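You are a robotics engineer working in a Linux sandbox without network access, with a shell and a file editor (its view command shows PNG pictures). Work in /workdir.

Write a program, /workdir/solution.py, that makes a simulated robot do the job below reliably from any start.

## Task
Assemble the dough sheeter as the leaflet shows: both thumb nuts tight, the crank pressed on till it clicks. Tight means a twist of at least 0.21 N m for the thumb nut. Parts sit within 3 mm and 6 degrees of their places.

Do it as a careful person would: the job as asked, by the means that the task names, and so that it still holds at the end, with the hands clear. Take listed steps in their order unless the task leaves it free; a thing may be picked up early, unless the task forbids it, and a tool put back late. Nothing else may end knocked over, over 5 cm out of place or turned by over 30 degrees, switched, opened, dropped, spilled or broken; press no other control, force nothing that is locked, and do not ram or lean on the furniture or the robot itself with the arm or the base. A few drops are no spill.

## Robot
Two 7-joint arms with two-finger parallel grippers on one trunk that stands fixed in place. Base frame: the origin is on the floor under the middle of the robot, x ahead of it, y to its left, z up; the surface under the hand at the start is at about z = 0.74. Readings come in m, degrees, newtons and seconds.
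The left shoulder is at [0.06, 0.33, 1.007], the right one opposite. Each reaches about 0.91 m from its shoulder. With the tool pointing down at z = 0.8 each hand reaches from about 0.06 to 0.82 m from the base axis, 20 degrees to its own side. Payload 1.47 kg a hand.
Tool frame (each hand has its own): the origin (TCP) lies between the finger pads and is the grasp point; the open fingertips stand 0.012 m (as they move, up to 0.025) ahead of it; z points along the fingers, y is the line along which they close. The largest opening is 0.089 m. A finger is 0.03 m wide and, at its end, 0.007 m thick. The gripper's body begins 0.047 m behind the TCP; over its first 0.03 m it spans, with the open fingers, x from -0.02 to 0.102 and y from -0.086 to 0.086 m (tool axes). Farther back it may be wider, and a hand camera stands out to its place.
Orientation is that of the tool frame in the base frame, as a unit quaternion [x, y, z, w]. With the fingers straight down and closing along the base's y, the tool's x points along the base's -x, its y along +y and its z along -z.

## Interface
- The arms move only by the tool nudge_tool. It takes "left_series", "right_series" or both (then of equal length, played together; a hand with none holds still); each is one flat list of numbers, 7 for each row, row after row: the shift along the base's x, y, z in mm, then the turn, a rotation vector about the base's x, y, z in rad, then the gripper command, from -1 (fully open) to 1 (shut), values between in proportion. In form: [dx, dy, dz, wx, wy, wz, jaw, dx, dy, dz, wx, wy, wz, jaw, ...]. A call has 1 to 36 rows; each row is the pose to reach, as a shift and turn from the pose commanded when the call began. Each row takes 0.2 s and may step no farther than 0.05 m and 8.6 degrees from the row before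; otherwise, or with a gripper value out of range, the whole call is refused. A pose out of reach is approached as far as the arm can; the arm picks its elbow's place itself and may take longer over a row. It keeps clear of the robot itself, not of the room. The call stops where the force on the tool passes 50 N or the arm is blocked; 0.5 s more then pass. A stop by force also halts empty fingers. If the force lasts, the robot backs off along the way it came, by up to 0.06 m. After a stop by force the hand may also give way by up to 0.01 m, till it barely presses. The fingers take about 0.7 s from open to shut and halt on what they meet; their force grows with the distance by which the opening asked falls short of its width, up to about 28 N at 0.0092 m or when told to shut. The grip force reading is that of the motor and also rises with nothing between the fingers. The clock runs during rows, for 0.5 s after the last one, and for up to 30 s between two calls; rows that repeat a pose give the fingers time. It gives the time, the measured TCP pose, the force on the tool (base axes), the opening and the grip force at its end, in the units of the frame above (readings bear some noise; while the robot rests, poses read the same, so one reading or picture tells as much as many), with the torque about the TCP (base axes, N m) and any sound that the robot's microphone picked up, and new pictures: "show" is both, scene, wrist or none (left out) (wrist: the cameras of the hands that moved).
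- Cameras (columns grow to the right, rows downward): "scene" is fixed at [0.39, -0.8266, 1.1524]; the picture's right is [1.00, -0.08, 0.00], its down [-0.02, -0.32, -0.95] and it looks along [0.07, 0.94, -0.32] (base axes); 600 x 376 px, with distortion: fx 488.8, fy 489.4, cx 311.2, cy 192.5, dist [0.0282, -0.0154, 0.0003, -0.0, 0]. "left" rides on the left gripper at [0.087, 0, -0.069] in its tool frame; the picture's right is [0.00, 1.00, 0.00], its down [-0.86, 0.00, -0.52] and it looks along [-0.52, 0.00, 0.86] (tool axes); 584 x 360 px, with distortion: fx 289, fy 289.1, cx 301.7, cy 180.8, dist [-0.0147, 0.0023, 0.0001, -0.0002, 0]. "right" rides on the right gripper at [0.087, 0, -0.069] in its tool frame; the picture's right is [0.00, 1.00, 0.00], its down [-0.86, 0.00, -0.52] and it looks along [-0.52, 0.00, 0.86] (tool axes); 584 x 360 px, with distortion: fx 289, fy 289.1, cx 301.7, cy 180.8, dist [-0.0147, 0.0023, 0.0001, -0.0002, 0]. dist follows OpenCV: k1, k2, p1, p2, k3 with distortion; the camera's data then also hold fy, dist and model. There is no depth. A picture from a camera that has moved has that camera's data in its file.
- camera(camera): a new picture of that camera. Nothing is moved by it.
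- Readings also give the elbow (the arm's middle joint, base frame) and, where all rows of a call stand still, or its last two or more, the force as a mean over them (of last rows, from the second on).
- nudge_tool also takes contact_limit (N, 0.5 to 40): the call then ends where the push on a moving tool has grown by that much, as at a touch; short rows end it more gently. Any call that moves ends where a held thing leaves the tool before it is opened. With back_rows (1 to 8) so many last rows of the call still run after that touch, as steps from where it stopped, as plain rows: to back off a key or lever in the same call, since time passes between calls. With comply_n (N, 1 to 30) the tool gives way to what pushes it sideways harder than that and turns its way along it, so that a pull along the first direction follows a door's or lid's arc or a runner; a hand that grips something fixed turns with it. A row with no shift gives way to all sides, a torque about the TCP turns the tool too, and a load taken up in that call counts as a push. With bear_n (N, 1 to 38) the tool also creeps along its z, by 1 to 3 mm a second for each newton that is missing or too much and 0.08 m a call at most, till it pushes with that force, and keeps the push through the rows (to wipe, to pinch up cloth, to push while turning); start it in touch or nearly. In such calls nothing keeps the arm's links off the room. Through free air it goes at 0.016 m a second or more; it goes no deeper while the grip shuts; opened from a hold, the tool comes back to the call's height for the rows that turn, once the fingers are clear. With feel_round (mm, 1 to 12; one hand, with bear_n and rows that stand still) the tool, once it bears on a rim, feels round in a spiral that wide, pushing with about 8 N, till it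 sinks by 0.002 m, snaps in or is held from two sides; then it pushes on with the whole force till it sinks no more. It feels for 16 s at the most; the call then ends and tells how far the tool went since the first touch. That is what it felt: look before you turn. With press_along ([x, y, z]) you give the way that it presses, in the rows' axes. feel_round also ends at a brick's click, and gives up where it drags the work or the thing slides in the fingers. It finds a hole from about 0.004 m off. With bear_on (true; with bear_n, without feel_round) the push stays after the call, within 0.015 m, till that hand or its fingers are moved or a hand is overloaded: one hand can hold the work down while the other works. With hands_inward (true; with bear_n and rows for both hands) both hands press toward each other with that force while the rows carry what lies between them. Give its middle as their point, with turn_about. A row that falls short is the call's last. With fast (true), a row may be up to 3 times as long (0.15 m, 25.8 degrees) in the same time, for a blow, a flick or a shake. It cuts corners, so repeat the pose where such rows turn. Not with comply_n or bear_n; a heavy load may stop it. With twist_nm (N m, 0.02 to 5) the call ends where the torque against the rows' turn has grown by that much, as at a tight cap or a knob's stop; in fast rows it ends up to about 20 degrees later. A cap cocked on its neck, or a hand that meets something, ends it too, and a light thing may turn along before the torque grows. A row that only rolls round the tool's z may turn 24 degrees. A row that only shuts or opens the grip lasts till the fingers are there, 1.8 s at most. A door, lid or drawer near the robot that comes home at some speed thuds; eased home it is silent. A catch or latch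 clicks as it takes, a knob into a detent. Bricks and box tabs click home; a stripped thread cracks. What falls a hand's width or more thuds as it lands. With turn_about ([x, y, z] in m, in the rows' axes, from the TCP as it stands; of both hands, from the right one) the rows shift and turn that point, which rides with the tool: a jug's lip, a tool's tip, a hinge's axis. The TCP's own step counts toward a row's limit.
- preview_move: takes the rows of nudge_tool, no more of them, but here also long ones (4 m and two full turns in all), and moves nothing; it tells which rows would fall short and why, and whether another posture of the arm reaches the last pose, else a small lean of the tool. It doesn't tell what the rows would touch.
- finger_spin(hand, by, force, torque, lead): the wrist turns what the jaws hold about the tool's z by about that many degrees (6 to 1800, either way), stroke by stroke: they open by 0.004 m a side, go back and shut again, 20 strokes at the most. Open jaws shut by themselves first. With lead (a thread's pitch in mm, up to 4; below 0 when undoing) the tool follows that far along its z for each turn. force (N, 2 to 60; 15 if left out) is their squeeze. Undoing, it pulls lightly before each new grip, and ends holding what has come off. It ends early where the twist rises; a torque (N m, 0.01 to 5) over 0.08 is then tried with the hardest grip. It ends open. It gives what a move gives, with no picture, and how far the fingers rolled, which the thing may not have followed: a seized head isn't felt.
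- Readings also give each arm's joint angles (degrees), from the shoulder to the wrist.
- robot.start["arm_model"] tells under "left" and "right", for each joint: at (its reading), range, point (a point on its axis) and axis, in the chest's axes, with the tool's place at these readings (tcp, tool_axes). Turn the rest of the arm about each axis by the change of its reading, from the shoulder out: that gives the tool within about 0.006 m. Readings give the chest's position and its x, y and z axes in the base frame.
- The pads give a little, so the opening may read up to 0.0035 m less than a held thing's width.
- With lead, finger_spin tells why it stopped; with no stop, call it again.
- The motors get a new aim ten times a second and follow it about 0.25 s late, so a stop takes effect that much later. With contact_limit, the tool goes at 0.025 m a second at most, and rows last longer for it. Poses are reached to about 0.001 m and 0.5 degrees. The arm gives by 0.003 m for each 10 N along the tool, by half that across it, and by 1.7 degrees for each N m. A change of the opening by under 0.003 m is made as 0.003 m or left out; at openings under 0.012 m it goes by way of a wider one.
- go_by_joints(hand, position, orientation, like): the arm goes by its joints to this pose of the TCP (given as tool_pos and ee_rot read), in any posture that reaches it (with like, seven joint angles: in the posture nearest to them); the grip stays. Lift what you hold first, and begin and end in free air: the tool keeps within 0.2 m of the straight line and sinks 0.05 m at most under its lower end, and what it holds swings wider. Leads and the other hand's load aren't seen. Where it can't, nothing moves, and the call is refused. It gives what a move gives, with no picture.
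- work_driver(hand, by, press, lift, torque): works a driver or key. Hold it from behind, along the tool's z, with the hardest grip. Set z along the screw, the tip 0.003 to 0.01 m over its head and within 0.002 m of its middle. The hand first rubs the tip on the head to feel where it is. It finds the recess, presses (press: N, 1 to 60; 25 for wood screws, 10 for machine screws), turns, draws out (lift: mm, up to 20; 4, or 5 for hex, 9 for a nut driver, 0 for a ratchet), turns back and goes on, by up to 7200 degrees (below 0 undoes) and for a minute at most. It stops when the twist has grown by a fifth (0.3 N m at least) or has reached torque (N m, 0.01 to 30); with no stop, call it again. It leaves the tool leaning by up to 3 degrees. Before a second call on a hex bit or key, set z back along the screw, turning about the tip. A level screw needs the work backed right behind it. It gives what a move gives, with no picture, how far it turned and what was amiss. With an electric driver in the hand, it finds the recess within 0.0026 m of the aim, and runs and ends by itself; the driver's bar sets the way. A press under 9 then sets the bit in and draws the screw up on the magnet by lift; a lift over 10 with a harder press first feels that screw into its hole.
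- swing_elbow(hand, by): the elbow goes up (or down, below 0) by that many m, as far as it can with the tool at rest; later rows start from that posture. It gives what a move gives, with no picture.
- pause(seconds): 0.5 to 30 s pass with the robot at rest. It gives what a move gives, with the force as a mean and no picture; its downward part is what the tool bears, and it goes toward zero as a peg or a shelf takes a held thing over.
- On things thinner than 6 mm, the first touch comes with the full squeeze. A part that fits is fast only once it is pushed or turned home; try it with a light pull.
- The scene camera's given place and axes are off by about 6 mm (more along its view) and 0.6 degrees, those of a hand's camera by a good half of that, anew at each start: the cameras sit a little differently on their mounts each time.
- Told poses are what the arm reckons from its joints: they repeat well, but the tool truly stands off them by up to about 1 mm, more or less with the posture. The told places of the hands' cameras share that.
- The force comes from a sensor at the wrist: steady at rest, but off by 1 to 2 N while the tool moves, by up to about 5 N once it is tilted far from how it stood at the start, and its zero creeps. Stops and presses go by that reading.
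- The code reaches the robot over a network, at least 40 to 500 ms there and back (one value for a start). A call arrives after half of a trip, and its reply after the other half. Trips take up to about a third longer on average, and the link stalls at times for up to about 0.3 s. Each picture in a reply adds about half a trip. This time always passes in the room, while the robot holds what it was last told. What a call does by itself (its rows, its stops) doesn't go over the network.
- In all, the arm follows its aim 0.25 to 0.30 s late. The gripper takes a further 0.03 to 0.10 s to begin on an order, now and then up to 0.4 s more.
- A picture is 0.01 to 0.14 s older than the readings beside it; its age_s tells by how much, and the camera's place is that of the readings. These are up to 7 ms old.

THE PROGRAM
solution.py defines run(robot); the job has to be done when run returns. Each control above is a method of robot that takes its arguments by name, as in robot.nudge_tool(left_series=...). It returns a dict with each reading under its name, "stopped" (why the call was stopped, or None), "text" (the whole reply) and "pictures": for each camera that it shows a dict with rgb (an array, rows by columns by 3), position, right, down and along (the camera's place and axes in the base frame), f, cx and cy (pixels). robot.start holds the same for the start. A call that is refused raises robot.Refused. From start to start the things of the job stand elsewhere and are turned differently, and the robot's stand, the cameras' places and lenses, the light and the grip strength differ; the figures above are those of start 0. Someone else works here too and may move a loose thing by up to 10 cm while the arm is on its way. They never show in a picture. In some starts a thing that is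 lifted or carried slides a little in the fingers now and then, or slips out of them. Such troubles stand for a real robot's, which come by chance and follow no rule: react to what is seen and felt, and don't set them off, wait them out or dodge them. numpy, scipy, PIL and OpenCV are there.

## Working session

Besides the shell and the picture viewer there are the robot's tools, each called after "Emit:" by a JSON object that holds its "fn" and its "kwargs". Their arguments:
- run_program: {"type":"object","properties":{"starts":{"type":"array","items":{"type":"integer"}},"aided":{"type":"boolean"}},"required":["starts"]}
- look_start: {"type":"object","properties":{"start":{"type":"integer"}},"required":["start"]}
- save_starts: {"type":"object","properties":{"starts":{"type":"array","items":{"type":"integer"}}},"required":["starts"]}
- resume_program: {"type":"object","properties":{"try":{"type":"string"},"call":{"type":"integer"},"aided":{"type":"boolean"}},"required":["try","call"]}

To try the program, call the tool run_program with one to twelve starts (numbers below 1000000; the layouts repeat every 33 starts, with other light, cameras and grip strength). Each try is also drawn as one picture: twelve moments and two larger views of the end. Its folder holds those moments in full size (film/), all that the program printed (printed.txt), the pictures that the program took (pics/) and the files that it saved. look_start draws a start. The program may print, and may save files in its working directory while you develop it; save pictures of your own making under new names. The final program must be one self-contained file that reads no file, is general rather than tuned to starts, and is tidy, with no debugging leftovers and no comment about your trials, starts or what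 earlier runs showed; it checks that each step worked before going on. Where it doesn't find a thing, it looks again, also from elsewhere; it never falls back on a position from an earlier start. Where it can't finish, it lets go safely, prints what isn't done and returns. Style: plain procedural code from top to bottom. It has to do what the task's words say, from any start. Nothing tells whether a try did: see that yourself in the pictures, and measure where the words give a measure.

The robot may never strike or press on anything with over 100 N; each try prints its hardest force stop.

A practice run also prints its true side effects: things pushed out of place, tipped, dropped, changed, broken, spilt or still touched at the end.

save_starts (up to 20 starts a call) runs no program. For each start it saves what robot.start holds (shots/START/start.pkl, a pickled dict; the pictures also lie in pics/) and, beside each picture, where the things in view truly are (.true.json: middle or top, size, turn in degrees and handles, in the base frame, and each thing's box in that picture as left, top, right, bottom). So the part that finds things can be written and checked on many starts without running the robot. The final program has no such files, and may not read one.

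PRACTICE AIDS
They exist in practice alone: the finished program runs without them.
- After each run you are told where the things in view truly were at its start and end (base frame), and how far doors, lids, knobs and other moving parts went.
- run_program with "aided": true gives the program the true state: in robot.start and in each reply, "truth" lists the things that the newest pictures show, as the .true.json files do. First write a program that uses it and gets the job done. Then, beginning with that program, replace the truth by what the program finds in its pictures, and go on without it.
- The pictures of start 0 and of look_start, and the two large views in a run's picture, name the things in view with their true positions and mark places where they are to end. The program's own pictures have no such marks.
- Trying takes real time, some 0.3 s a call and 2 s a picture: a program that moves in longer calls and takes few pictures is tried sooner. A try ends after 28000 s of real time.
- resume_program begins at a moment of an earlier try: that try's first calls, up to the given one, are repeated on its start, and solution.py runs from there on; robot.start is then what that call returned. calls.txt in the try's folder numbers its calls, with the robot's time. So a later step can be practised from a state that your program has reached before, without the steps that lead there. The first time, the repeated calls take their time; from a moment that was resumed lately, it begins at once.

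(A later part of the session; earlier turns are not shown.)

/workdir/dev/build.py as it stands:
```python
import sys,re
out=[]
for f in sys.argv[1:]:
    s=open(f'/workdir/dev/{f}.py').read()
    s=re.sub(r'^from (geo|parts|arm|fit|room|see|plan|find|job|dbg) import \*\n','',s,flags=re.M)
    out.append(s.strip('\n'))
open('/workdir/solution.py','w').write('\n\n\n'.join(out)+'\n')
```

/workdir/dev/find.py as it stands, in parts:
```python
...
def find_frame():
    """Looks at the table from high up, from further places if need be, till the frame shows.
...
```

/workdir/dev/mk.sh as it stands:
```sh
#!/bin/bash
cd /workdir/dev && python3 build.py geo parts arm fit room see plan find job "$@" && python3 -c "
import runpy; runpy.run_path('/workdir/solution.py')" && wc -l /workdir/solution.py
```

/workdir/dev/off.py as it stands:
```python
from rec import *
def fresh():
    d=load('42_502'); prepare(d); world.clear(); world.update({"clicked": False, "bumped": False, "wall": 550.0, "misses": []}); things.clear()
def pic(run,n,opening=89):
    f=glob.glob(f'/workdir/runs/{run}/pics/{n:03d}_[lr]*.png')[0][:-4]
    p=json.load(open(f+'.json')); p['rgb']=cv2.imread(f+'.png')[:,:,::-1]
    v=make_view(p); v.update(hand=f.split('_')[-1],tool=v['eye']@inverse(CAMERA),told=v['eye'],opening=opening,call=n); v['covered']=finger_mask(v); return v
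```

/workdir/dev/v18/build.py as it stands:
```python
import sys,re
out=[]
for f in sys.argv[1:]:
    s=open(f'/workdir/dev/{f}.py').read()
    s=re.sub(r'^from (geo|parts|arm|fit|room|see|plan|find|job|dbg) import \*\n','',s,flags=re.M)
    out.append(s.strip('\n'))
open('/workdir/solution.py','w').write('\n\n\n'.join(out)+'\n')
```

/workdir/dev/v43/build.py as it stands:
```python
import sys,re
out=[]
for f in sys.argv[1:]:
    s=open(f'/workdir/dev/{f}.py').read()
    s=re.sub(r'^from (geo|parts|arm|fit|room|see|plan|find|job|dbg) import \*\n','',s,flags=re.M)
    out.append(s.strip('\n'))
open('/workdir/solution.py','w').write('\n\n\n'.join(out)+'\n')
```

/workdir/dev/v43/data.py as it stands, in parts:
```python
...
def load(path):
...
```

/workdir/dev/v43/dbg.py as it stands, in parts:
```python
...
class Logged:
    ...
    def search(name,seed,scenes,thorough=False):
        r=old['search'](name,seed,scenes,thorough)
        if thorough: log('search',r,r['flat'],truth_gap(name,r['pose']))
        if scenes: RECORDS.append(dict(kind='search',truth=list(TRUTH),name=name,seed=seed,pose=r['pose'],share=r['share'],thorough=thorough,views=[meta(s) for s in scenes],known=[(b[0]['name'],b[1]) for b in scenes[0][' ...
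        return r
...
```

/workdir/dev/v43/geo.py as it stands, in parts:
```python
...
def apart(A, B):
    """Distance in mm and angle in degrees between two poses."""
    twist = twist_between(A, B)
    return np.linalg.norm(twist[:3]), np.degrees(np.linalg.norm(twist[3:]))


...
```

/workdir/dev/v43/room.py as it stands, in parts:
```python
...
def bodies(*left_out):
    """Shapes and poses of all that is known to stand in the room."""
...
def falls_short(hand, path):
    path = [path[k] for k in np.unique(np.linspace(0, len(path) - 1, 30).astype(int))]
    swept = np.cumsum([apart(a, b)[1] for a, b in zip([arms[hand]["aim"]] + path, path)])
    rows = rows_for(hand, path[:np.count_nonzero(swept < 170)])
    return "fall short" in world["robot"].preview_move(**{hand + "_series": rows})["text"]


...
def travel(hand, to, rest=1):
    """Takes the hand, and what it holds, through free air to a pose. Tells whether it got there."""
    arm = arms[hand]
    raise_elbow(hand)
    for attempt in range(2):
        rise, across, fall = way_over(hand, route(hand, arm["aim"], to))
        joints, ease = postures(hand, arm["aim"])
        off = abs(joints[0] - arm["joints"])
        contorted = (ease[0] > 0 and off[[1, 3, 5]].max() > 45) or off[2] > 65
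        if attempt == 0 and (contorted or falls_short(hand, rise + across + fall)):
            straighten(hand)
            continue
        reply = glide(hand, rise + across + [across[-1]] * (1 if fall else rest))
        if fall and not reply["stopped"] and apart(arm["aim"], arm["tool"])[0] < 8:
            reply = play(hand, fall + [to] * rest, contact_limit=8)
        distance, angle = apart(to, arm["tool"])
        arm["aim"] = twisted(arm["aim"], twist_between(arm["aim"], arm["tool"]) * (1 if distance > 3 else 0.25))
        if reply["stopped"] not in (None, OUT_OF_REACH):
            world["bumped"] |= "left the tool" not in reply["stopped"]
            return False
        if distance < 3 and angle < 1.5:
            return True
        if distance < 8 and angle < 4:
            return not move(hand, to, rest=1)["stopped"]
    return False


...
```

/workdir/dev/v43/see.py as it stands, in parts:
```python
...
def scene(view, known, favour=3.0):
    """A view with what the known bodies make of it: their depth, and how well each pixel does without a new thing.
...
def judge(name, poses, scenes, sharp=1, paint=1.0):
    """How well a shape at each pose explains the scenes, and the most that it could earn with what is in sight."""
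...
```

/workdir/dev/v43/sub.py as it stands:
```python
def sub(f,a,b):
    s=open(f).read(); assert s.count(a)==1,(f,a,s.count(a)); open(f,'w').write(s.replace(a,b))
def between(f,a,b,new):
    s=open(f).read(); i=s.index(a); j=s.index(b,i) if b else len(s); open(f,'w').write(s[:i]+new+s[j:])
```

Emit:
{"fn": "resume_program", "kwargs": {"try": "043_start1009", "call": 205, "aided": true}}

```text
start 1009: the program ran to its end; ended at 373 s after 2 calls; force stops 0; side effects: sheeter spacer1 is still touched; picture: runs/045_start1009/film.png
truly, at the start (base frame, m): bottom bearing middle [0.569, 0.179, 0.755], turned 92.0 degrees; bottom bearing middle [0.288, 0.442, 0.761], turned -19.0 degrees; middle bearing middle [0.359, 0.347, 0.772], turned 6.0 degrees; middle bearing middle [0.199, 0.187, 0.751], turned -53.0 degrees; top bearing middle [0.266, 0.234, 0.765], turned 145.0 degrees; top bearing middle [0.371, 0.185, 0.765], turned 24.0 degrees; white roller middle [0.444, 0.31, 0.779], turned 0.0 degrees; steel roller middle [0.514, 0.299, 0.779], turned 0.0 degrees; feed plate middle [0.425, -0.31, 0.772], turned -90.0 degrees; feed plate middle [0.292, -0.358, 0.771], turned 30.0 degrees; top bridge middle [0.518, -0.27, 0.77], turned -90.0 degrees; flour duster middle [0.279, 0.007, 0.78], turned 84.0 degrees; thumb nut middle [0.318, 0.168, 0.76], turned -83.0 degrees; thumb nut middle [0.503, -0.123, 0.76], turned -38.0 degrees; crank handle middle [0.303, -0.155, 0.763], turned 0.0 degrees; sheeter frame middle [0.425, 0.03, 0.825], turned -90.0 degrees
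truly, at the end (base frame, m): bottom bearing middle [0.425, -0.055, 0.801], turned -90.0 degrees; bottom bearing middle [0.425, 0.115, 0.801], turned -90.0 degrees; middle bearing middle [0.359, 0.347, 0.772], turned 6.0 degrees; middle bearing middle [0.277, 0.187, 0.794], turned 149.0 degrees; top bearing middle [0.266, 0.234, 0.765], turned 145.0 degrees; top bearing middle [0.371, 0.185, 0.765], turned 24.0 degrees; white roller middle [0.424, 0.031, 0.81], turned 0.0 degrees; steel roller middle [0.514, 0.299, 0.779], turned 0.0 degrees; feed plate middle [0.425, -0.31, 0.772], turned -90.0 degrees; feed plate middle [0.292, -0.358, 0.771], turned 30.0 degrees; top bridge middle [0.518, -0.27, 0.77], turned -90.0 degrees; flour duster middle [0.279, 0.007, 0.78], turned 84.0 degrees; thumb nut middle [0.318, 0.168, 0.76], turned -83.0 degrees; thumb nut middle [0.503, -0.123, 0.76], turned -38.0 degrees; crank handle middle [0.303, -0.155, 0.763], turned 0.0 degrees; sheeter board middle [0.4, 0.03, 0.76], turned -90.0 degrees
t: 372.5
left_tool_pos: [0.33, 0.4655, 1.0901]
left_ee_rot: [1.0, -0.001, 0.001, -0.003]
left_force: [0.3, 0.1, -0.2]
left_ft_torque: [-0.01, 0.06, 0.0]
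left_grip_width: 0.0889
left_gripper_force: 0.0
left_joint angles: [-9.2, -35.1, -12.0, 127.3, -7.1, 87.1, -18.8]
left_elbow: [-0.0671, 0.321, 1.2759]
right_tool_pos: [0.2893, 0.1761, 0.8145]
right_ee_rot: [0.902, -0.342, -0.246, -0.092]
right_force: [0.1, -0.4, 0.7]
right_ft_torque: [0.01, -0.05, -0.03]
right_grip_width: 0.0338
right_gripper_force: 28.0
right_joint angles: [-76.0, -43.9, 121.2, 107.9, 74.9, 71.9, 52.3]
right_elbow: [0.0499, -0.1031, 1.199]
right joints allow a turn about the tool's z of: [120.0, -230.0]
chest position: [0.0001, 0.0, 1.007]
chest axes: [[1.0, 0.0, 0.0], [0.0, 1.0, 0.0], [0.0, 0.0, 1.0]]
middle bearing [0.359, 0.347, 0.772]
middle bearing [0.277, 0.187, 0.794]
flour duster [0.279, 0.007, 0.78]
```

Emit:
{"fn": "resume_program", "kwargs": {"try": "043_start1009", "call": 209, "aided": true}}

```text
start 1009: the program ran to its end; ended at 382 s after 2 calls; force stops 0; side effects: sheeter spacer1 is still touched; picture: runs/046_start1009/film.png
truly, at the start (base frame, m): bottom bearing middle [0.569, 0.179, 0.755], turned 92.0 degrees; bottom bearing middle [0.288, 0.442, 0.761], turned -19.0 degrees; middle bearing middle [0.359, 0.347, 0.772], turned 6.0 degrees; middle bearing middle [0.199, 0.187, 0.751], turned -53.0 degrees; top bearing middle [0.266, 0.234, 0.765], turned 145.0 degrees; top bearing middle [0.371, 0.185, 0.765], turned 24.0 degrees; white roller middle [0.444, 0.31, 0.779], turned 0.0 degrees; steel roller middle [0.514, 0.299, 0.779], turned 0.0 degrees; feed plate middle [0.425, -0.31, 0.772], turned -90.0 degrees; feed plate middle [0.292, -0.358, 0.771], turned 30.0 degrees; top bridge middle [0.518, -0.27, 0.77], turned -90.0 degrees; flour duster middle [0.279, 0.007, 0.78], turned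 84.0 degrees; thumb nut middle [0.318, 0.168, 0.76], turned -83.0 degrees; thumb nut middle [0.503, -0.123, 0.76], turned -38.0 degrees; crank handle middle [0.303, -0.155, 0.763], turned 0.0 degrees; sheeter frame middle [0.425, 0.03, 0.825], turned -90.0 degrees
truly, at the end (base frame, m): bottom bearing middle [0.425, -0.055, 0.801], turned -90.0 degrees; bottom bearing middle [0.425, 0.115, 0.801], turned -90.0 degrees; middle bearing middle [0.359, 0.347, 0.772], turned 6.0 degrees; middle bearing middle [0.37, -0.095, 0.889], turned 75.0 degrees; top bearing middle [0.266, 0.234, 0.765], turned 145.0 degrees; top bearing middle [0.371, 0.185, 0.765], turned 24.0 degrees; white roller middle [0.424, 0.031, 0.81], turned 0.0 degrees; steel roller middle [0.514, 0.299, 0.779], turned 0.0 degrees; feed plate middle [0.425, -0.31, 0.772], turned -90.0 degrees; feed plate middle [0.292, -0.358, 0.771], turned 30.0 degrees; top bridge middle [0.518, -0.27, 0.77], turned -90.0 degrees; flour duster middle [0.279, 0.007, 0.78], turned 84.0 degrees; thumb nut middle [0.318, 0.168, 0.76], turned -83.0 degrees; thumb nut middle [0.503, -0.123, 0.76], turned -38.0 degrees; crank handle middle [0.303, -0.155, 0.763], turned 0.0 degrees; sheeter frame middle [0.425, 0.03, 0.825], turned -90.0 degrees
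t: 381.9
left_tool_pos: [0.33, 0.4657, 1.09]
left_ee_rot: [1.0, -0.001, 0.001, -0.003]
left_force: [0.6, 0.5, -0.2]
left_ft_torque: [-0.06, 0.08, 0.01]
left_grip_width: 0.0889
left_gripper_force: 0.0
left_joint angles: [-9.2, -35.1, -12.0, 127.3, -7.1, 87.1, -18.8]
left_elbow: [-0.0671, 0.321, 1.2759]
right_tool_pos: [0.3741, -0.1119, 0.9082]
right_ee_rot: [0.827, 0.387, 0.117, -0.391]
right_force: [-0.4, 0.0, 0.8]
right_ft_torque: [-0.12, -0.05, -0.02]
right_grip_width: 0.0338
right_gripper_force: 28.0
right_joint angles: [-91.8, 47.3, 104.0, 153.8, 4.2, 33.5, -38.3]
right_elbow: [0.1039, -0.5381, 1.215]
right joints allow a turn about the tool's z of: [250.0, -180.0]
chest position: [0.0001, 0.0001, 1.007]
chest axes: [[1.0, 0.0, 0.0], [0.0, 1.0, -0.0001], [0.0, 0.0001, 1.0]]
middle bearing [0.359, 0.347, 0.772]
middle bearing [0.369, -0.095, 0.889]
```

```bash
cd /workdir; cat > solution.py <<'EOF'
def run(robot):
    s=robot.start
    print(s.get("stopped"), [l[:200] for l in s["text"].split("\n") if not l.startswith(("left","chest"))])
EOF
```

```text
(no output)
```

Emit:
{"fn": "resume_program", "kwargs": {"try": "043_start1009", "call": 211}}

```text
start 1009: the program ran to its end; ended at 386 s after 0 calls; force stops 0; side effects: none; picture: runs/047_start1009/film.png
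truly, at the start (base frame, m): bottom bearing middle [0.569, 0.179, 0.755], turned 92.0 degrees; bottom bearing middle [0.288, 0.442, 0.761], turned -19.0 degrees; middle bearing middle [0.359, 0.347, 0.772], turned 6.0 degrees; middle bearing middle [0.199, 0.187, 0.751], turned -53.0 degrees; top bearing middle [0.266, 0.234, 0.765], turned 145.0 degrees; top bearing middle [0.371, 0.185, 0.765], turned 24.0 degrees; white roller middle [0.444, 0.31, 0.779], turned 0.0 degrees; steel roller middle [0.514, 0.299, 0.779], turned 0.0 degrees; feed plate middle [0.425, -0.31, 0.772], turned -90.0 degrees; feed plate middle [0.292, -0.358, 0.771], turned 30.0 degrees; top bridge middle [0.518, -0.27, 0.77], turned -90.0 degrees; flour duster middle [0.279, 0.007, 0.78], turned 84.0 degrees; thumb nut middle [0.318, 0.168, 0.76], turned -83.0 degrees; thumb nut middle [0.503, -0.123, 0.76], turned -38.0 degrees; crank handle middle [0.303, -0.155, 0.763], turned 0.0 degrees; sheeter frame middle [0.425, 0.03, 0.825], turned -90.0 degrees
truly, at the end (base frame, m): bottom bearing middle [0.425, -0.055, 0.801], turned -90.0 degrees; bottom bearing middle [0.425, 0.115, 0.801], turned -90.0 degrees; middle bearing middle [0.359, 0.347, 0.772], turned 6.0 degrees; middle bearing middle [0.431, -0.234, 0.763], turned 19.0 degrees; top bearing middle [0.266, 0.234, 0.765], turned 145.0 degrees; top bearing middle [0.371, 0.185, 0.765], turned 24.0 degrees; white roller middle [0.424, 0.031, 0.81], turned 0.0 degrees; steel roller middle [0.514, 0.299, 0.779], turned 0.0 degrees; feed plate middle [0.425, -0.311, 0.772], turned -91.0 degrees; feed plate middle [0.292, -0.358, 0.771], turned 30.0 degrees; top bridge middle [0.518, -0.27, 0.77], turned -90.0 degrees; flour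 duster middle [0.279, 0.007, 0.78], turned 84.0 degrees; thumb nut middle [0.318, 0.168, 0.76], turned -83.0 degrees; thumb nut middle [0.503, -0.123, 0.76], turned -38.0 degrees; crank handle middle [0.303, -0.155, 0.763], turned 0.0 degrees; sheeter frame middle [0.425, 0.03, 0.825], turned -90.0 degrees
None ['t: 385.7', 'right_tool_pos: [0.3747, -0.1128, 1.0798]', 'right_ee_rot: [0.827, 0.384, 0.119, -0.392]', 'right_force: [0.2, -0.2, 1.2]', 'right_ft_torque: [-0.1, -0.01, 0.02]', 'right_grip_width: 0.0889', 'right_gripper_force: 0.0', 'right_joint angles: [-137.5, 30.6, 152.7, 136.4, 37.4, 66.9, -46.0]', 'right_elbow: [-0.0041, -0.4221, 1.283]', "right joints allow a turn about the tool's z of: [230.0, -210.0]", 'heard: thud']
```

```bash
cd /workdir; python3 - <<'EOF'
import glob,re
from collections import Counter
n=Counter(); ex=[]
for f in sorted(glob.glob('runs/0[2-4]*/log.txt')):
    if int(f[5:8])<26: continue
    held=False; L=open(f).read().split('\n')
    for i,l in enumerate(L):
        if '=pick_up True' in l: held=True; n['picks']+=1
        if re.search('=set_down|=release|left the tool|inspect:',l): held=False
        if 'straighten' in l:
            n['straighten held' if held else 'straighten']+=1
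            if held: ex.append((f.split('/')[1],l.split()[0]))
        if 'REFUSED' in l: n['ref '+l.split('REFUSED')[1].strip()[:90]+str(held)]+=1
        if 'left the tool' in l: n['slips']+=1
        if re.search(r'travel \w+ <.*False',l): n['travel failed '+str(held)]+=1
for k,v in n.most_common(): print(v,k)
print(ex)
EOF
```

```text
943 picks
80 travel failed False
46 straighten
33 straighten held
23 slips
19 ref go_by_joints it found no way there; nothing movedTrue
2 travel failed True
[('026_start111', '608'), ('026_start112', '644'), ('026_start116', '128'), ('026_start163', '361'), ('026_start163', '400'), ('027_start116', '125'), ('027_start116', '662'), ('027_start123', '566'), ('029_start400', '226'), ('030_start400', '161'), ('030_start400', '808'), ('030_start405', '120'), ('030_start419', '862'), ('030_start423', '203'), ('030_start423', '487'), ('030_start423', '739'), ('030_start423', '808'), ('030_start423', '812'), ('032_start423', '284'), ('032_start423', '470'), ('032_start424', '515'), ('032_start427', '395'), ('032_start427', '438'), ('033_start425', '502'), ('033_start432', '429'), ('033_start432', '635'), ('034_start425', '156'), ('034_start425', '936'), ('034_start436', '153'), ('040_start443', '94'), ('040_start446', '689'), ('040_start450', '338'), ('040_start454', '163')]
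```

```bash
cd /workdir; python3 - <<'EOF'
import glob,re,pickle,numpy as np
for f in sorted(glob.glob('runs/0[2-4]*/log.txt')):
    if int(f[5:8])<26: continue
    held=False; L=open(f).read().split('\n'); P=None
    for i,l in enumerate(L):
        if '=pick_up True' in l: held=True; i0=i
        if re.search('=set_down|=release|left the tool|inspect:',l): held=False
        if 'straighten' in l and held:
            if P is None: P=pickle.load(open(f.replace('log.txt','records.pkl'),'rb'))['postures']
            hand=l.split()[3]; k=2 if hand=='left' else 4
            prev=L[max(i0,i-8):i]; short=any('falls_short' in x for x in prev); ref=any('REFUSED' in x for x in prev)
            c0=int(L[i0].split()[0]); c1=int(l.split()[0])
            j0=[p for p in P if p[0]<=c0][-1][k]; j1=[p for p in P if p[0]<=c1][-1][k]; j2=[p for p in P if p[0]<=c1+3][-1][k]
            out=next((x.split(None,2)[2].strip() for x in L[i:] if re.search('=set_down|=put_in',x)),'')
            print(f.split('/')[1][:3]+f.split('/')[1][9:],hand[0],'short' if short else 'cont ','REF' if ref else 'ok ',j0[:3].round(),j1[:3].round(),j2[:3].round(),out)
EOF
```

```text
026111 r cont  REF [-63. -45. 114.] [-88.  -9. 144.] [-93.   8. 133.] =put_in True
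026112 r cont  REF [-86. -57. 129.] [-109.  -48.  147.] [-105.    4.  136.] =put_in True
026116 r cont  REF [-68. -41. 131.] [-85. -11. 148.] [-97. -25. 150.] =put_in True
026163 r cont  REF [-68. -44. 120.] [-88. -14. 142.] [-88.   2. 125.] =put_in True
026163 r cont  REF [-86. -42. 157.] [-83. -34. 143.] [-116.  -57.  151.] =set_down None
027116 r cont  REF [-69. -41. 131.] [-86. -11. 148.] [-97. -25. 150.] =put_in True
027116 r cont  REF [-73. -56. 123.] [-93. -34. 145.] [-110.  -35.  148.] =put_in True
027123 r cont  REF [-75. -39. 148.] [-75. -19. 146.] [-98. -18. 146.] =put_in True
029400 r cont  ok  [-78. -55. 125.] [23.  1. 22.] [10. 49.  5.] =set_down True
030400 r cont  ok  [-78. -54. 125.] [26.  1. 19.] [11. 46.  2.] =set_down True
030400 l cont  REF [-87. -58. 120.] [-112.  -41.  147.] [-117.  -32.  150.] =put_in True
030405 r cont  ok  [-46. -32. 105.] [ 44. -11.  -0.] [31. -2. -8.] =put_in True
030419 r cont  REF [-55. -43. 127.] [-67.  -2. 146.] [-105.  -27.  137.] =put_in True
030423 r cont  REF [-77. -46. 127.] [-96. -27. 146.] [-104.   -9.  146.] =put_in True
030423 r cont  REF [-46. -34. 118.] [-58.  10. 140.] [-119.  -57.  152.] =set_down True
030423 l cont  ok  [-28.   8.  72.] [ 23. -20.  18.] [29. -1. 11.] =put_in True
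030423 r cont  REF [-82. -56. 132.] [-101.  -42.  161.] [-90. -16. 141.] =put_in True
030423 r cont  REF [-82. -56. 132.] [-90. -16. 141.] [-93.  22. 133.] =put_in True
032423 r cont  ok  [-66. -44. 118.] [-80.  -0. 139.] [-100.   18.  128.] =put_in True
032423 r cont  ok  [-50. -28. 117.] [52. -5.  4.] [66. 31. 14.] =set_down True
032424 l cont  REF [-72. -32. 132.] [-81.  12. 150.] [-85.   9. 135.] =put_in True
032427 r cont  ok  [-72. -39. 126.] [-86.  -1. 146.] [-92.   2. 130.] =put_in True
032427 r cont  ok  [-68. -52. 132.] [-56.  -1. 131.] [-113.  -58.  146.] =set_down True
033425 l cont  ok  [-70. -46. 128.] [34.  1. 36.] [ 16. -11.  22.] =put_in True
033432 r cont  ok  [-91. -71. 110.] [-82.  -1. 132.] [-111.  -29.  124.] =put_in True
033432 r cont  REF [-70. -50. 123.] [-89.  20. 152.] [-120.  -38.  151.] =put_in True
034425 l cont  REF [-40. -36. 109.] [-75.  22. 151.] [-78. -12. 136.] =set_down True
034425 r cont  ok  [-73. -68. 112.] [-66.  -1. 130.] [-77.   9. 118.] =put_in True
034436 r cont  REF [-68. -43. 141.] [-68.  14. 151.] [-90. -27. 122.] =set_down True
040443 r cont  ok  [-83. -53. 128.] [-80.  -1. 139.] [-79.   5. 135.] =set_down False
040446 r cont  ok  [-78. -57. 127.] [51.  1. 16.] [44. 32.  9.] =put_in True
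040450 r cont  REF [-90. -63. 130.] [-111.  -57.  151.] [-111.  -33.  148.] =put_in True
040454 r cont  ok  [-94. -59. 125.] [-94.  -1. 137.] [-124.  -46.  154.] =put_in True
```

```bash
cd /workdir/dev; python3 - <<'EOF'
from sub import *
sub('room.py','''        contorted = (ease[0] > 0 and off[[1, 3, 5]].max() > 45) or off[2] > 65
        if attempt == 0 and (contorted or falls_short(hand, rise + across + fall)):
''','''        contorted = (ease[0] > 0 and off[[1, 3, 5]].max() > 45) or off[2] > 65
        if attempt == 0 and ((contorted and not arm["held"]) or falls_short(hand, rise + across + fall)):
''')
EOF
cd ..; cat > tmp/t3.py <<'EOF'
import sys; sys.path.insert(0,'/workdir/dev')
from off import *
import find as F
from multiprocessing import Pool
np.set_printoptions(precision=2,suppress=True)
def one(run):
    fresh()
    fs=sorted(glob.glob(f'/workdir/runs/{run}/pics/*_[lr]*.png'),key=lambda f:int(os.path.basename(f).split('_')[0]))
    ns=[int(os.path.basename(f).split('_')[0]) for f in fs if not os.path.basename(f).startswith('000')][:2]
    if len(ns)<2: return
    views=[pic(run,n) for n in ns]
    if min(v['eye'][2,3] for v in views)<1200: return
    it=iter(views); F.travel=lambda *a,**k: True; F.look=lambda h: next(it)
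    if not F.find_frame(): return run,None
    if 'leaflet' not in world: return run,0,0,0
    scenes=[scene(v,[b for b in bodies() if b[0]['name']!='leaflet']) for v in views]
    e,p=judge('leaflet',world['leaflet'][None],scenes); gap=np.nan
    try: gap=apart(pickle.load(open(f'/workdir/runs/{run}/records.pkl','rb'))['world']['leaflet'],world['leaflet'])[0]
    except Exception: pass
    return run,e[0]/(p[0]+30),p[0],gap
runs=[os.path.basename(r) for r in sorted(glob.glob('/workdir/runs/0[2-4]*')) if 26<=int(os.path.basename(r)[:3])<=43]
seen={r.split('_')[1]:r for r in runs}
res=[r for r in Pool(2).map(one,list(seen.values())) if r]
print(len(res),[r for r in res if r[1] is None])
res=[r for r in res if r[1] is not None]
for r in sorted(res,key=lambda r:r[1])[:8]: print(r[0],np.array(r[1:]))
print(np.median([r[1] for r in res]),np.sort([r[3] for r in res if np.isfinite(r[3])])[-6:])
EOF
export OMP_NUM_THREADS=1 OPENBLAS_NUM_THREADS=1; time python3 tmp/t3.py
```

```text
76 []
040_start451 [   0.48 3809.23    3.38]
028_start133 [    0.51 22584.74     2.04]
039_start624 [    0.6  11855.25     9.  ]
026_start112 [    0.61 17295.02     7.05]
032_start428 [   0.61 8596.05    6.63]
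040_start454 [   0.62 6485.33    6.93]
029_start416 [    0.62 11865.99     4.98]
039_start32 [   0.63 7738.36    8.87]
0.670383708150009 [ 9.01  9.64 10.23 11.06 12.7  13.94]
real	1m3.990s
user	1m56.192s
sys	0m3.101s
```

```bash
cd /workdir/dev; ./mk.sh; awk 'length>120' ../solution.py; mkdir -p v48; cp *.py v48/; cp ../solution.py v48/solution_clean.txt; md5sum ../solution.py; diff v43/solution_clean.txt ../solution.py
```

```text
2268 /workdir/solution.py
b5676fc2765017a975e8df2362888064  ../solution.py
894c894
<         if attempt == 0 and (contorted or falls_short(hand, rise + across + fall)):
---
>         if attempt == 0 and ((contorted and not arm["held"]) or falls_short(hand, rise + across + fall)):
1617c1617,1620
<     """Looks at the table from high up, from further places if need be, till the frame shows."""
---
>     """Looks at the table from high up, from further places if need be, till the frame shows.
> 
>     Each picture is searched by itself, since the cameras don't agree with each other before they are calibrated.
>     """
1625,1626c1628,1629
<         finds = [search("frame", seed, shown) for seed in seeds("frame", scenes, (550, 0), (350, 450), (30,))[:3]
<                  if (shown := showing(scenes, seed))]
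---
>         finds = [search("frame", seed, [seen]) for seed in seeds("frame", scenes, (550, 0), (350, 450), (30,))[:3]
>                  for seen in showing(scenes, seed)]
```

Emit:
{"fn": "run_program", "kwargs": {"starts": [1012,1015,1017,1019,1042,1063]}}

```text
start 1012: the program ran to its end; ended at 1687 s after 781 calls; force stops 0; side effects: none; picture: runs/048_start1012/film.png
truly, at the start (base frame, m): bottom bearing middle [0.472, 0.108, 0.751], turned -9.0 degrees; bottom bearing middle [0.822, 0.332, 0.749], turned 176.0 degrees; middle bearing middle [0.559, 0.034, 0.772], turned 158.0 degrees; middle bearing middle [0.555, 0.444, 0.751], turned -120.0 degrees; top bearing middle [0.58, 0.133, 0.765], turned -44.0 degrees; top bearing middle [0.643, 0.355, 0.765], turned -86.0 degrees; white roller middle [0.694, 0.26, 0.779], turned 0.0 degrees; steel roller middle [0.764, 0.249, 0.779], turned 0.0 degrees; feed plate middle [0.675, -0.36, 0.772], turned -90.0 degrees; feed plate middle [0.57, -0.36, 0.772], turned -90.0 degrees; top bridge middle [0.768, -0.32, 0.77], turned -90.0 degrees; flour duster middle [0.501, -0.083, 0.78], turned -137.0 degrees; thumb nut middle [0.484, -0.021, 0.751], turned -117.0 degrees; thumb nut middle [0.569, 0.287, 0.76], turned 27.0 degrees; crank handle middle [0.553, -0.205, 0.763], turned 0.0 degrees; sheeter frame middle [0.675, -0.02, 0.825], turned -90.0 degrees
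truly, at the end (base frame, m): bottom bearing middle [0.676, -0.105, 0.801], turned -90.0 degrees; middle bearing middle [0.676, -0.105, 0.83], turned 90.0 degrees; middle bearing middle [0.675, 0.066, 0.83], turned -90.0 degrees; top bearing middle [0.676, -0.105, 0.863], turned -90.0 degrees; top bearing middle [0.675, 0.066, 0.863], turned -90.0 degrees; white roller middle [0.675, -0.021, 0.81], turned 0.0 degrees; steel roller middle [0.676, -0.03, 0.85], turned -180.0 degrees; feed plate middle [0.735, -0.019, 0.826], turned -90.0 degrees; feed plate middle [0.615, -0.019, 0.826], turned -90.0 degrees; top bridge middle [0.675, -0.019, 0.886], turned 90.0 degrees; flour duster middle [0.676, -0.018, 0.912], turned -135.0 degrees; thumb nut middle [0.696, 0.065, 0.892], turned 52.0 degrees; thumb nut middle [0.655, -0.105, 0.892], turned 68.0 degrees; crank handle middle [0.676, -0.16, 0.822], turned -170.0 degrees

start 1015: the program ran to its end; ended at 1551 s after 667 calls; force stops 0; side effects: none; picture: runs/048_start1015/film.png
truly, at the start (base frame, m): bottom bearing middle [0.463, -0.056, 0.761], turned 159.0 degrees; bottom bearing middle [0.431, 0.098, 0.756], turned 133.0 degrees; middle bearing middle [0.426, 0.282, 0.76], turned 8.0 degrees; middle bearing middle [0.566, 0.174, 0.772], turned 89.0 degrees; top bearing middle [0.477, 0.287, 0.765], turned -145.0 degrees; top bearing middle [0.612, 0.455, 0.759], turned 14.0 degrees; white roller middle [0.644, 0.31, 0.779], turned 0.0 degrees; steel roller middle [0.714, 0.299, 0.779], turned 0.0 degrees; feed plate middle [0.625, -0.31, 0.772], turned -90.0 degrees; feed plate middle [0.49, -0.354, 0.771], turned -139.0 degrees; top bridge middle [0.718, -0.27, 0.77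], turned -90.0 degrees; flour duster middle [0.452, -0.241, 0.78], turned -144.0 degrees; thumb nut middle [0.513, 0.223, 0.76], turned -79.0 degrees; thumb nut middle [0.493, 0.153, 0.76], turned 31.0 degrees; crank handle middle [0.503, -0.155, 0.763], turned 0.0 degrees; sheeter frame middle [0.625, 0.03, 0.825], turned -90.0 degrees
truly, at the end (base frame, m): bottom bearing middle [0.626, -0.055, 0.801], turned 90.0 degrees; bottom bearing middle [0.625, 0.115, 0.801], turned -90.0 degrees; middle bearing middle [0.625, 0.116, 0.83], turned 90.0 degrees; middle bearing middle [0.626, -0.055, 0.83], turned 90.0 degrees; top bearing middle [0.626, -0.055, 0.863], turned -90.0 degrees; top bearing middle [0.625, 0.116, 0.863], turned -90.0 degrees; white roller middle [0.625, 0.029, 0.81], turned 0.0 degrees; steel roller middle [0.626, 0.02, 0.85], turned -180.0 degrees; feed plate middle [0.685, 0.03, 0.826], turned -90.0 degrees; feed plate middle [0.566, 0.031, 0.826], turned -90.0 degrees; top bridge middle [0.626, 0.031, 0.886], turned 90.0 degrees; flour duster middle [0.626, 0.032, 0.912], turned -4.0 degrees; thumb nut middle [0.605, -0.055, 0.892], turned 111.0 degrees; thumb nut middle [0.646, 0.115, 0.892], turned 171.0 degrees; crank handle middle [0.622, -0.11, 0.822], turned -180.0 degrees

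start 1017: the program ran to its end; ended at 2189 s after 951 calls; force stops 0; side effects: none; picture: runs/048_start1017/film.png
truly, at the start (base frame, m): bottom bearing middle [0.571, 0.271, 0.756], turned -115.0 degrees; bottom bearing middle [0.359, 0.363, 0.749], turned 93.0 degrees; middle bearing middle [0.202, 0.325, 0.757], turned -91.0 degrees; middle bearing middle [0.266, 0.12, 0.772], turned -51.0 degrees; top bearing middle [0.317, 0.337, 0.765], turned 139.0 degrees; top bearing middle [0.216, 0.04, 0.751], turned 73.0 degrees; white roller middle [0.444, 0.21, 0.779], turned 0.0 degrees; steel roller middle [0.514, 0.199, 0.779], turned 0.0 degrees; feed plate middle [0.425, -0.41, 0.772], turned -90.0 degrees; feed plate middle [0.29, -0.356, 0.77], turned 8.0 degrees; top bridge middle [0.518, -0.37, 0.77], turned -90.0 degrees; flour duster middle [0.461, -0.218, 0.78], turned -161.0 degrees; thumb nut middle [0.257, 0.255, 0.76], turned -76.0 degrees; thumb nut middle [0.309, 0.058, 0.76], turned -106.0 degrees; crank handle middle [0.303, -0.255, 0.763], turned 0.0 degrees; sheeter frame middle [0.425, -0.07, 0.825], turned -90.0 degrees
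truly, at the end (base frame, m): bottom bearing middle [0.425, -0.155, 0.801], turned 90.0 degrees; bottom bearing middle [0.425, 0.015, 0.801], turned 90.0 degrees; middle bearing middle [0.425, 0.016, 0.83], turned -90.0 degrees; middle bearing middle [0.425, -0.155, 0.83], turned -90.0 degrees; top bearing middle [0.425, 0.016, 0.863], turned 90.0 degrees; top bearing middle [0.425, -0.155, 0.863], turned -90.0 degrees; white roller middle [0.426, -0.07, 0.81], turned 0.0 degrees; steel roller middle [0.425, -0.08, 0.85], turned 180.0 degrees; feed plate middle [0.485, -0.07, 0.826], turned -91.0 degrees; feed plate middle [0.366, -0.069, 0.826], turned 90.0 degrees; top bridge middle [0.426, -0.069, 0.886], turned 90.0 degrees; flour duster middle [0.426, -0.069, 0.912], turned 62.0 degrees; thumb nut middle [0.405, -0.155, 0.892], turned 111.0 degrees; thumb nut middle [0.446, 0.015, 0.892], turned -5.0 degrees; crank handle middle [0.423, -0.21, 0.823], turned -178.0 degrees

start 1019: the program ran to its end; ended at 1547 s after 711 calls; force stops 0; side effects: none; picture: runs/048_start1019/film.png
truly, at the start (base frame, m): bottom bearing middle [0.246, -0.044, 0.761], turned -29.0 degrees; bottom bearing middle [0.287, 0.409, 0.761], turned 24.0 degrees; middle bearing middle [0.217, 0.089, 0.757], turned -96.0 degrees; middle bearing middle [0.349, 0.443, 0.772], turned 135.0 degrees; top bearing middle [0.334, 0.178, 0.765], turned 155.0 degrees; top bearing middle [0.249, 0.47, 0.753], turned 110.0 degrees; white roller middle [0.444, 0.31, 0.779], turned 0.0 degrees; steel roller middle [0.514, 0.299, 0.779], turned 0.0 degrees; feed plate middle [0.425, -0.31, 0.772], turned -90.0 degrees; feed plate middle [0.278, -0.271, 0.77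], turned 11.0 degrees; top bridge middle [0.518, -0.27, 0.77], turned -90.0 degrees; flour duster middle [0.574, 0.072, 0.768], turned 126.0 degrees; thumb nut middle [0.294, 0.247, 0.76], turned -16.0 degrees; thumb nut middle [0.457, -0.139, 0.76], turned -145.0 degrees; crank handle middle [0.303, -0.155, 0.763], turned 0.0 degrees; sheeter frame middle [0.425, 0.03, 0.825], turned -90.0 degrees
truly, at the end (base frame, m): bottom bearing middle [0.425, -0.055, 0.801], turned -90.0 degrees; middle bearing middle [0.425, -0.055, 0.83], turned -90.0 degrees; middle bearing middle [0.425, 0.115, 0.83], turned -90.0 degrees; top bearing middle [0.425, -0.055, 0.863], turned 90.0 degrees; top bearing middle [0.425, 0.115, 0.863], turned 90.0 degrees; white roller middle [0.425, 0.029, 0.81], turned 0.0 degrees; steel roller middle [0.426, 0.02, 0.85], turned -180.0 degrees; feed plate middle [0.485, 0.03, 0.826], turned -90.0 degrees; feed plate middle [0.365, 0.03, 0.826], turned 90.0 degrees; top bridge middle [0.425, 0.03, 0.886], turned -90.0 degrees; flour duster middle [0.425, 0.029, 0.912], turned 128.0 degrees; thumb nut middle [0.404, -0.055, 0.892], turned -173.0 degrees; thumb nut middle [0.445, 0.115, 0.892], turned -46.0 degrees; crank handle middle [0.422, -0.11, 0.822], turned 180.0 degrees

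start 1042: the program ran to its end; ended at 1766 s after 714 calls; force stops 0; side effects: none; picture: runs/048_start1042/film.png
truly, at the start (base frame, m): bottom bearing middle [0.569, 0.179, 0.755], turned 92.0 degrees; bottom bearing middle [0.288, 0.442, 0.761], turned -19.0 degrees; middle bearing middle [0.359, 0.347, 0.772], turned 6.0 degrees; middle bearing middle [0.199, 0.187, 0.751], turned -53.0 degrees; top bearing middle [0.266, 0.234, 0.765], turned 145.0 degrees; top bearing middle [0.371, 0.185, 0.765], turned 24.0 degrees; white roller middle [0.444, 0.31, 0.779], turned 0.0 degrees; steel roller middle [0.514, 0.299, 0.779], turned 0.0 degrees; feed plate middle [0.425, -0.31, 0.772], turned -90.0 degrees; feed plate middle [0.292, -0.358, 0.771], turned 30.0 degrees; top bridge middle [0.518, -0.27, 0.77], turned -90.0 degrees; flour duster middle [0.279, 0.007, 0.78], turned 84.0 degrees; thumb nut middle [0.318, 0.168, 0.76], turned -83.0 degrees; thumb nut middle [0.503, -0.123, 0.76], turned -38.0 degrees; crank handle middle [0.303, -0.155, 0.763], turned 0.0 degrees; sheeter frame middle [0.425, 0.03, 0.825], turned -90.0 degrees
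truly, at the end (base frame, m): bottom bearing middle [0.424, -0.055, 0.801], turned -90.0 degrees; bottom bearing middle [0.425, 0.116, 0.801], turned -90.0 degrees; middle bearing middle [0.425, 0.116, 0.83], turned 90.0 degrees; middle bearing middle [0.425, -0.055, 0.83], turned 90.0 degrees; top bearing middle [0.425, 0.116, 0.863], turned 90.0 degrees; white roller middle [0.425, 0.031, 0.81], turned 0.0 degrees; steel roller middle [0.425, 0.02, 0.849], turned 180.0 degrees; feed plate middle [0.485, 0.03, 0.826], turned -90.0 degrees; feed plate middle [0.365, 0.031, 0.826], turned 90.0 degrees; top bridge middle [0.425, 0.03, 0.886], turned -90.0 degrees; flour duster middle [0.425, 0.03, 0.912], turned 156.0 degrees; thumb nut middle [0.404, -0.055, 0.892], turned 71.0 degrees; thumb nut middle [0.445, 0.115, 0.892], turned 167.0 degrees; crank handle middle [0.422, -0.11, 0.822], turned 178.0 degrees

start 1063: the program ran to its end; ended at 1680 s after 658 calls; force stops 0; side effects: none; picture: runs/048_start1063/film.png
truly, at the start (base frame, m): bottom bearing middle [0.549, 0.139, 0.761], turned 79.0 degrees; bottom bearing middle [0.231, 0.278, 0.756], turned 121.0 degrees; middle bearing middle [0.346, 0.43, 0.772], turned 2.0 degrees; middle bearing middle [0.381, 0.324, 0.772], turned -43.0 degrees; top bearing middle [0.287, 0.272, 0.765], turned 137.0 degrees; top bearing middle [0.258, 0.529, 0.765], turned -90.0 degrees; white roller middle [0.444, 0.41, 0.779], turned 0.0 degrees; steel roller middle [0.514, 0.399, 0.779], turned 0.0 degrees; feed plate middle [0.418, -0.307, 0.765], turned -90.0 degrees; feed plate middle [0.283, -0.305, 0.758], turned 6.0 degrees; top bridge middle [0.518, -0.17, 0.77], turned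 -90.0 degrees; flour duster middle [0.604, 0.055, 0.758], turned -93.0 degrees; thumb nut middle [0.306, 0.488, 0.76], turned 71.0 degrees; thumb nut middle [0.249, 0.125, 0.76], turned -135.0 degrees; crank handle middle [0.303, -0.055, 0.763], turned 0.0 degrees; sheeter frame middle [0.425, 0.13, 0.825], turned -90.0 degrees
truly, at the end (base frame, m): bottom bearing middle [0.425, 0.044, 0.801], turned 90.0 degrees; middle bearing middle [0.425, 0.215, 0.83], turned -90.0 degrees; middle bearing middle [0.425, 0.044, 0.83], turned -90.0 degrees; top bearing middle [0.425, 0.044, 0.863], turned -90.0 degrees; top bearing middle [0.425, 0.215, 0.863], turned 90.0 degrees; white roller middle [0.425, 0.129, 0.81], turned 0.0 degrees; steel roller middle [0.426, 0.119, 0.85], turned 180.0 degrees; feed plate middle [0.484, 0.129, 0.826], turned -90.0 degrees; feed plate middle [0.365, 0.13, 0.826], turned 90.0 degrees; top bridge middle [0.425, 0.13, 0.886], turned -90.0 degrees; flour duster middle [0.425, 0.129, 0.912], turned 87.0 degrees; thumb nut middle [0.404, 0.045, 0.892], turned -60.0 degrees; thumb nut middle [0.445, 0.215, 0.892], turned 90.0 degrees; crank handle middle [0.423, -0.011, 0.822], turned 180.0 degrees
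```

```bash
cd /workdir; for s in 1012 1015 1017 1019 1042 1063; do echo -n "$s:"; cat runs/048_start$s/printed.txt | wc -c; done; cat > tmp/ends.py <<'EOF'
# crops of the two bearing stacks from the latest pictures that show them squarely
import sys,glob,os,json,cv2,numpy as np
rows=[]
for arg in sys.argv[1:]:
    run,fx,fy=arg.split(':'); fx,fy=float(fx),float(fy); row=[]
    fs=sorted(glob.glob(f'/workdir/runs/{run}/pics/*_[lr]*.png'),key=lambda f:int(os.path.basename(f).split('_')[0]))
    for side in (-1,1):
        P=np.array([fx,fy+side*0.097,0.835]); best=None
        for k,f in enumerate(fs[-45:]):
            p=json.load(open(f[:-4]+'.json')); d=P-np.array(p['position']); z=d@p['along']
            if z<=0.05: continue
            u,v=p['f']*d@p['right']/z+p['cx'],p['f']*d@p['down']/z+p['cy']
            face=-side*d[1]/np.linalg.norm(d)
            if 50<u<534 and 45<v<270 and face>0.2:
                s=face/np.linalg.norm(d)+k*0.02
                if best is None or s>best[0]: best=(s,f,u,v,z)
        if best is None: row.append(np.zeros((220,220,3),np.uint8)); continue
        s,f,u,v,z=best; h=0.065*289/z
        im=cv2.warpAffine(cv2.imread(f),np.array([[-110/h,0,110+u*110/h],[0,-110/h,110+v*110/h]]),(220,220),flags=cv2.INTER_CUBIC)
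        cv2.putText(im,run[9:]+(' -y ' if side<0 else ' +y ')+os.path.basename(f)[:-4],(3,14),0,.45,(0,0,255),1,cv2.LINE_AA); row.append(im)
    rows.append(np.hstack(row))
while len(rows)%3: rows.append(rows[0]*0)
cv2.imwrite('/workdir/tmp/g.png',np.vstack([np.hstack(rows[i:i+3]) for i in range(0,len(rows),3)]))
EOF
python3 tmp/ends.py 048_start1012:.675:-.02 048_start1019:.425:.03 048_start1042:.425:.03 048_start1063:.425:.13 043_start1007:.425:.08 043_start1018:.475:-.02
```

```text
1012:0
1015:0
1017:0
1019:0
1042:0
1063:0
```

View /workdir/tmp/g.png

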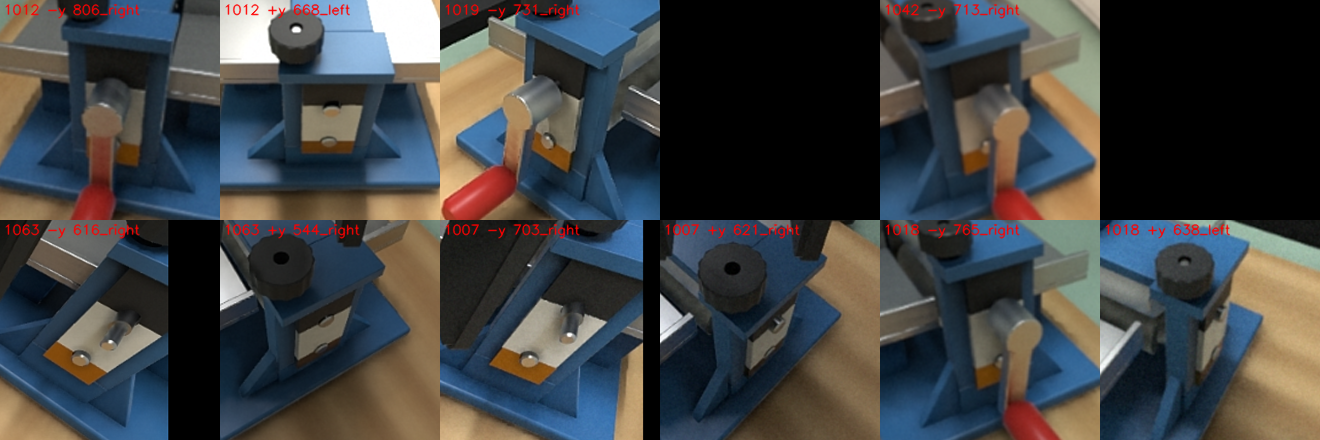

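```bash
cd /workdir && md5sum solution.py && wc -l solution.py && ls
```

```text
b5676fc2765017a975e8df2362888064  solution.py
2268 solution.py
dev
pics
runs
shots
solution.py
start0
tmp
```

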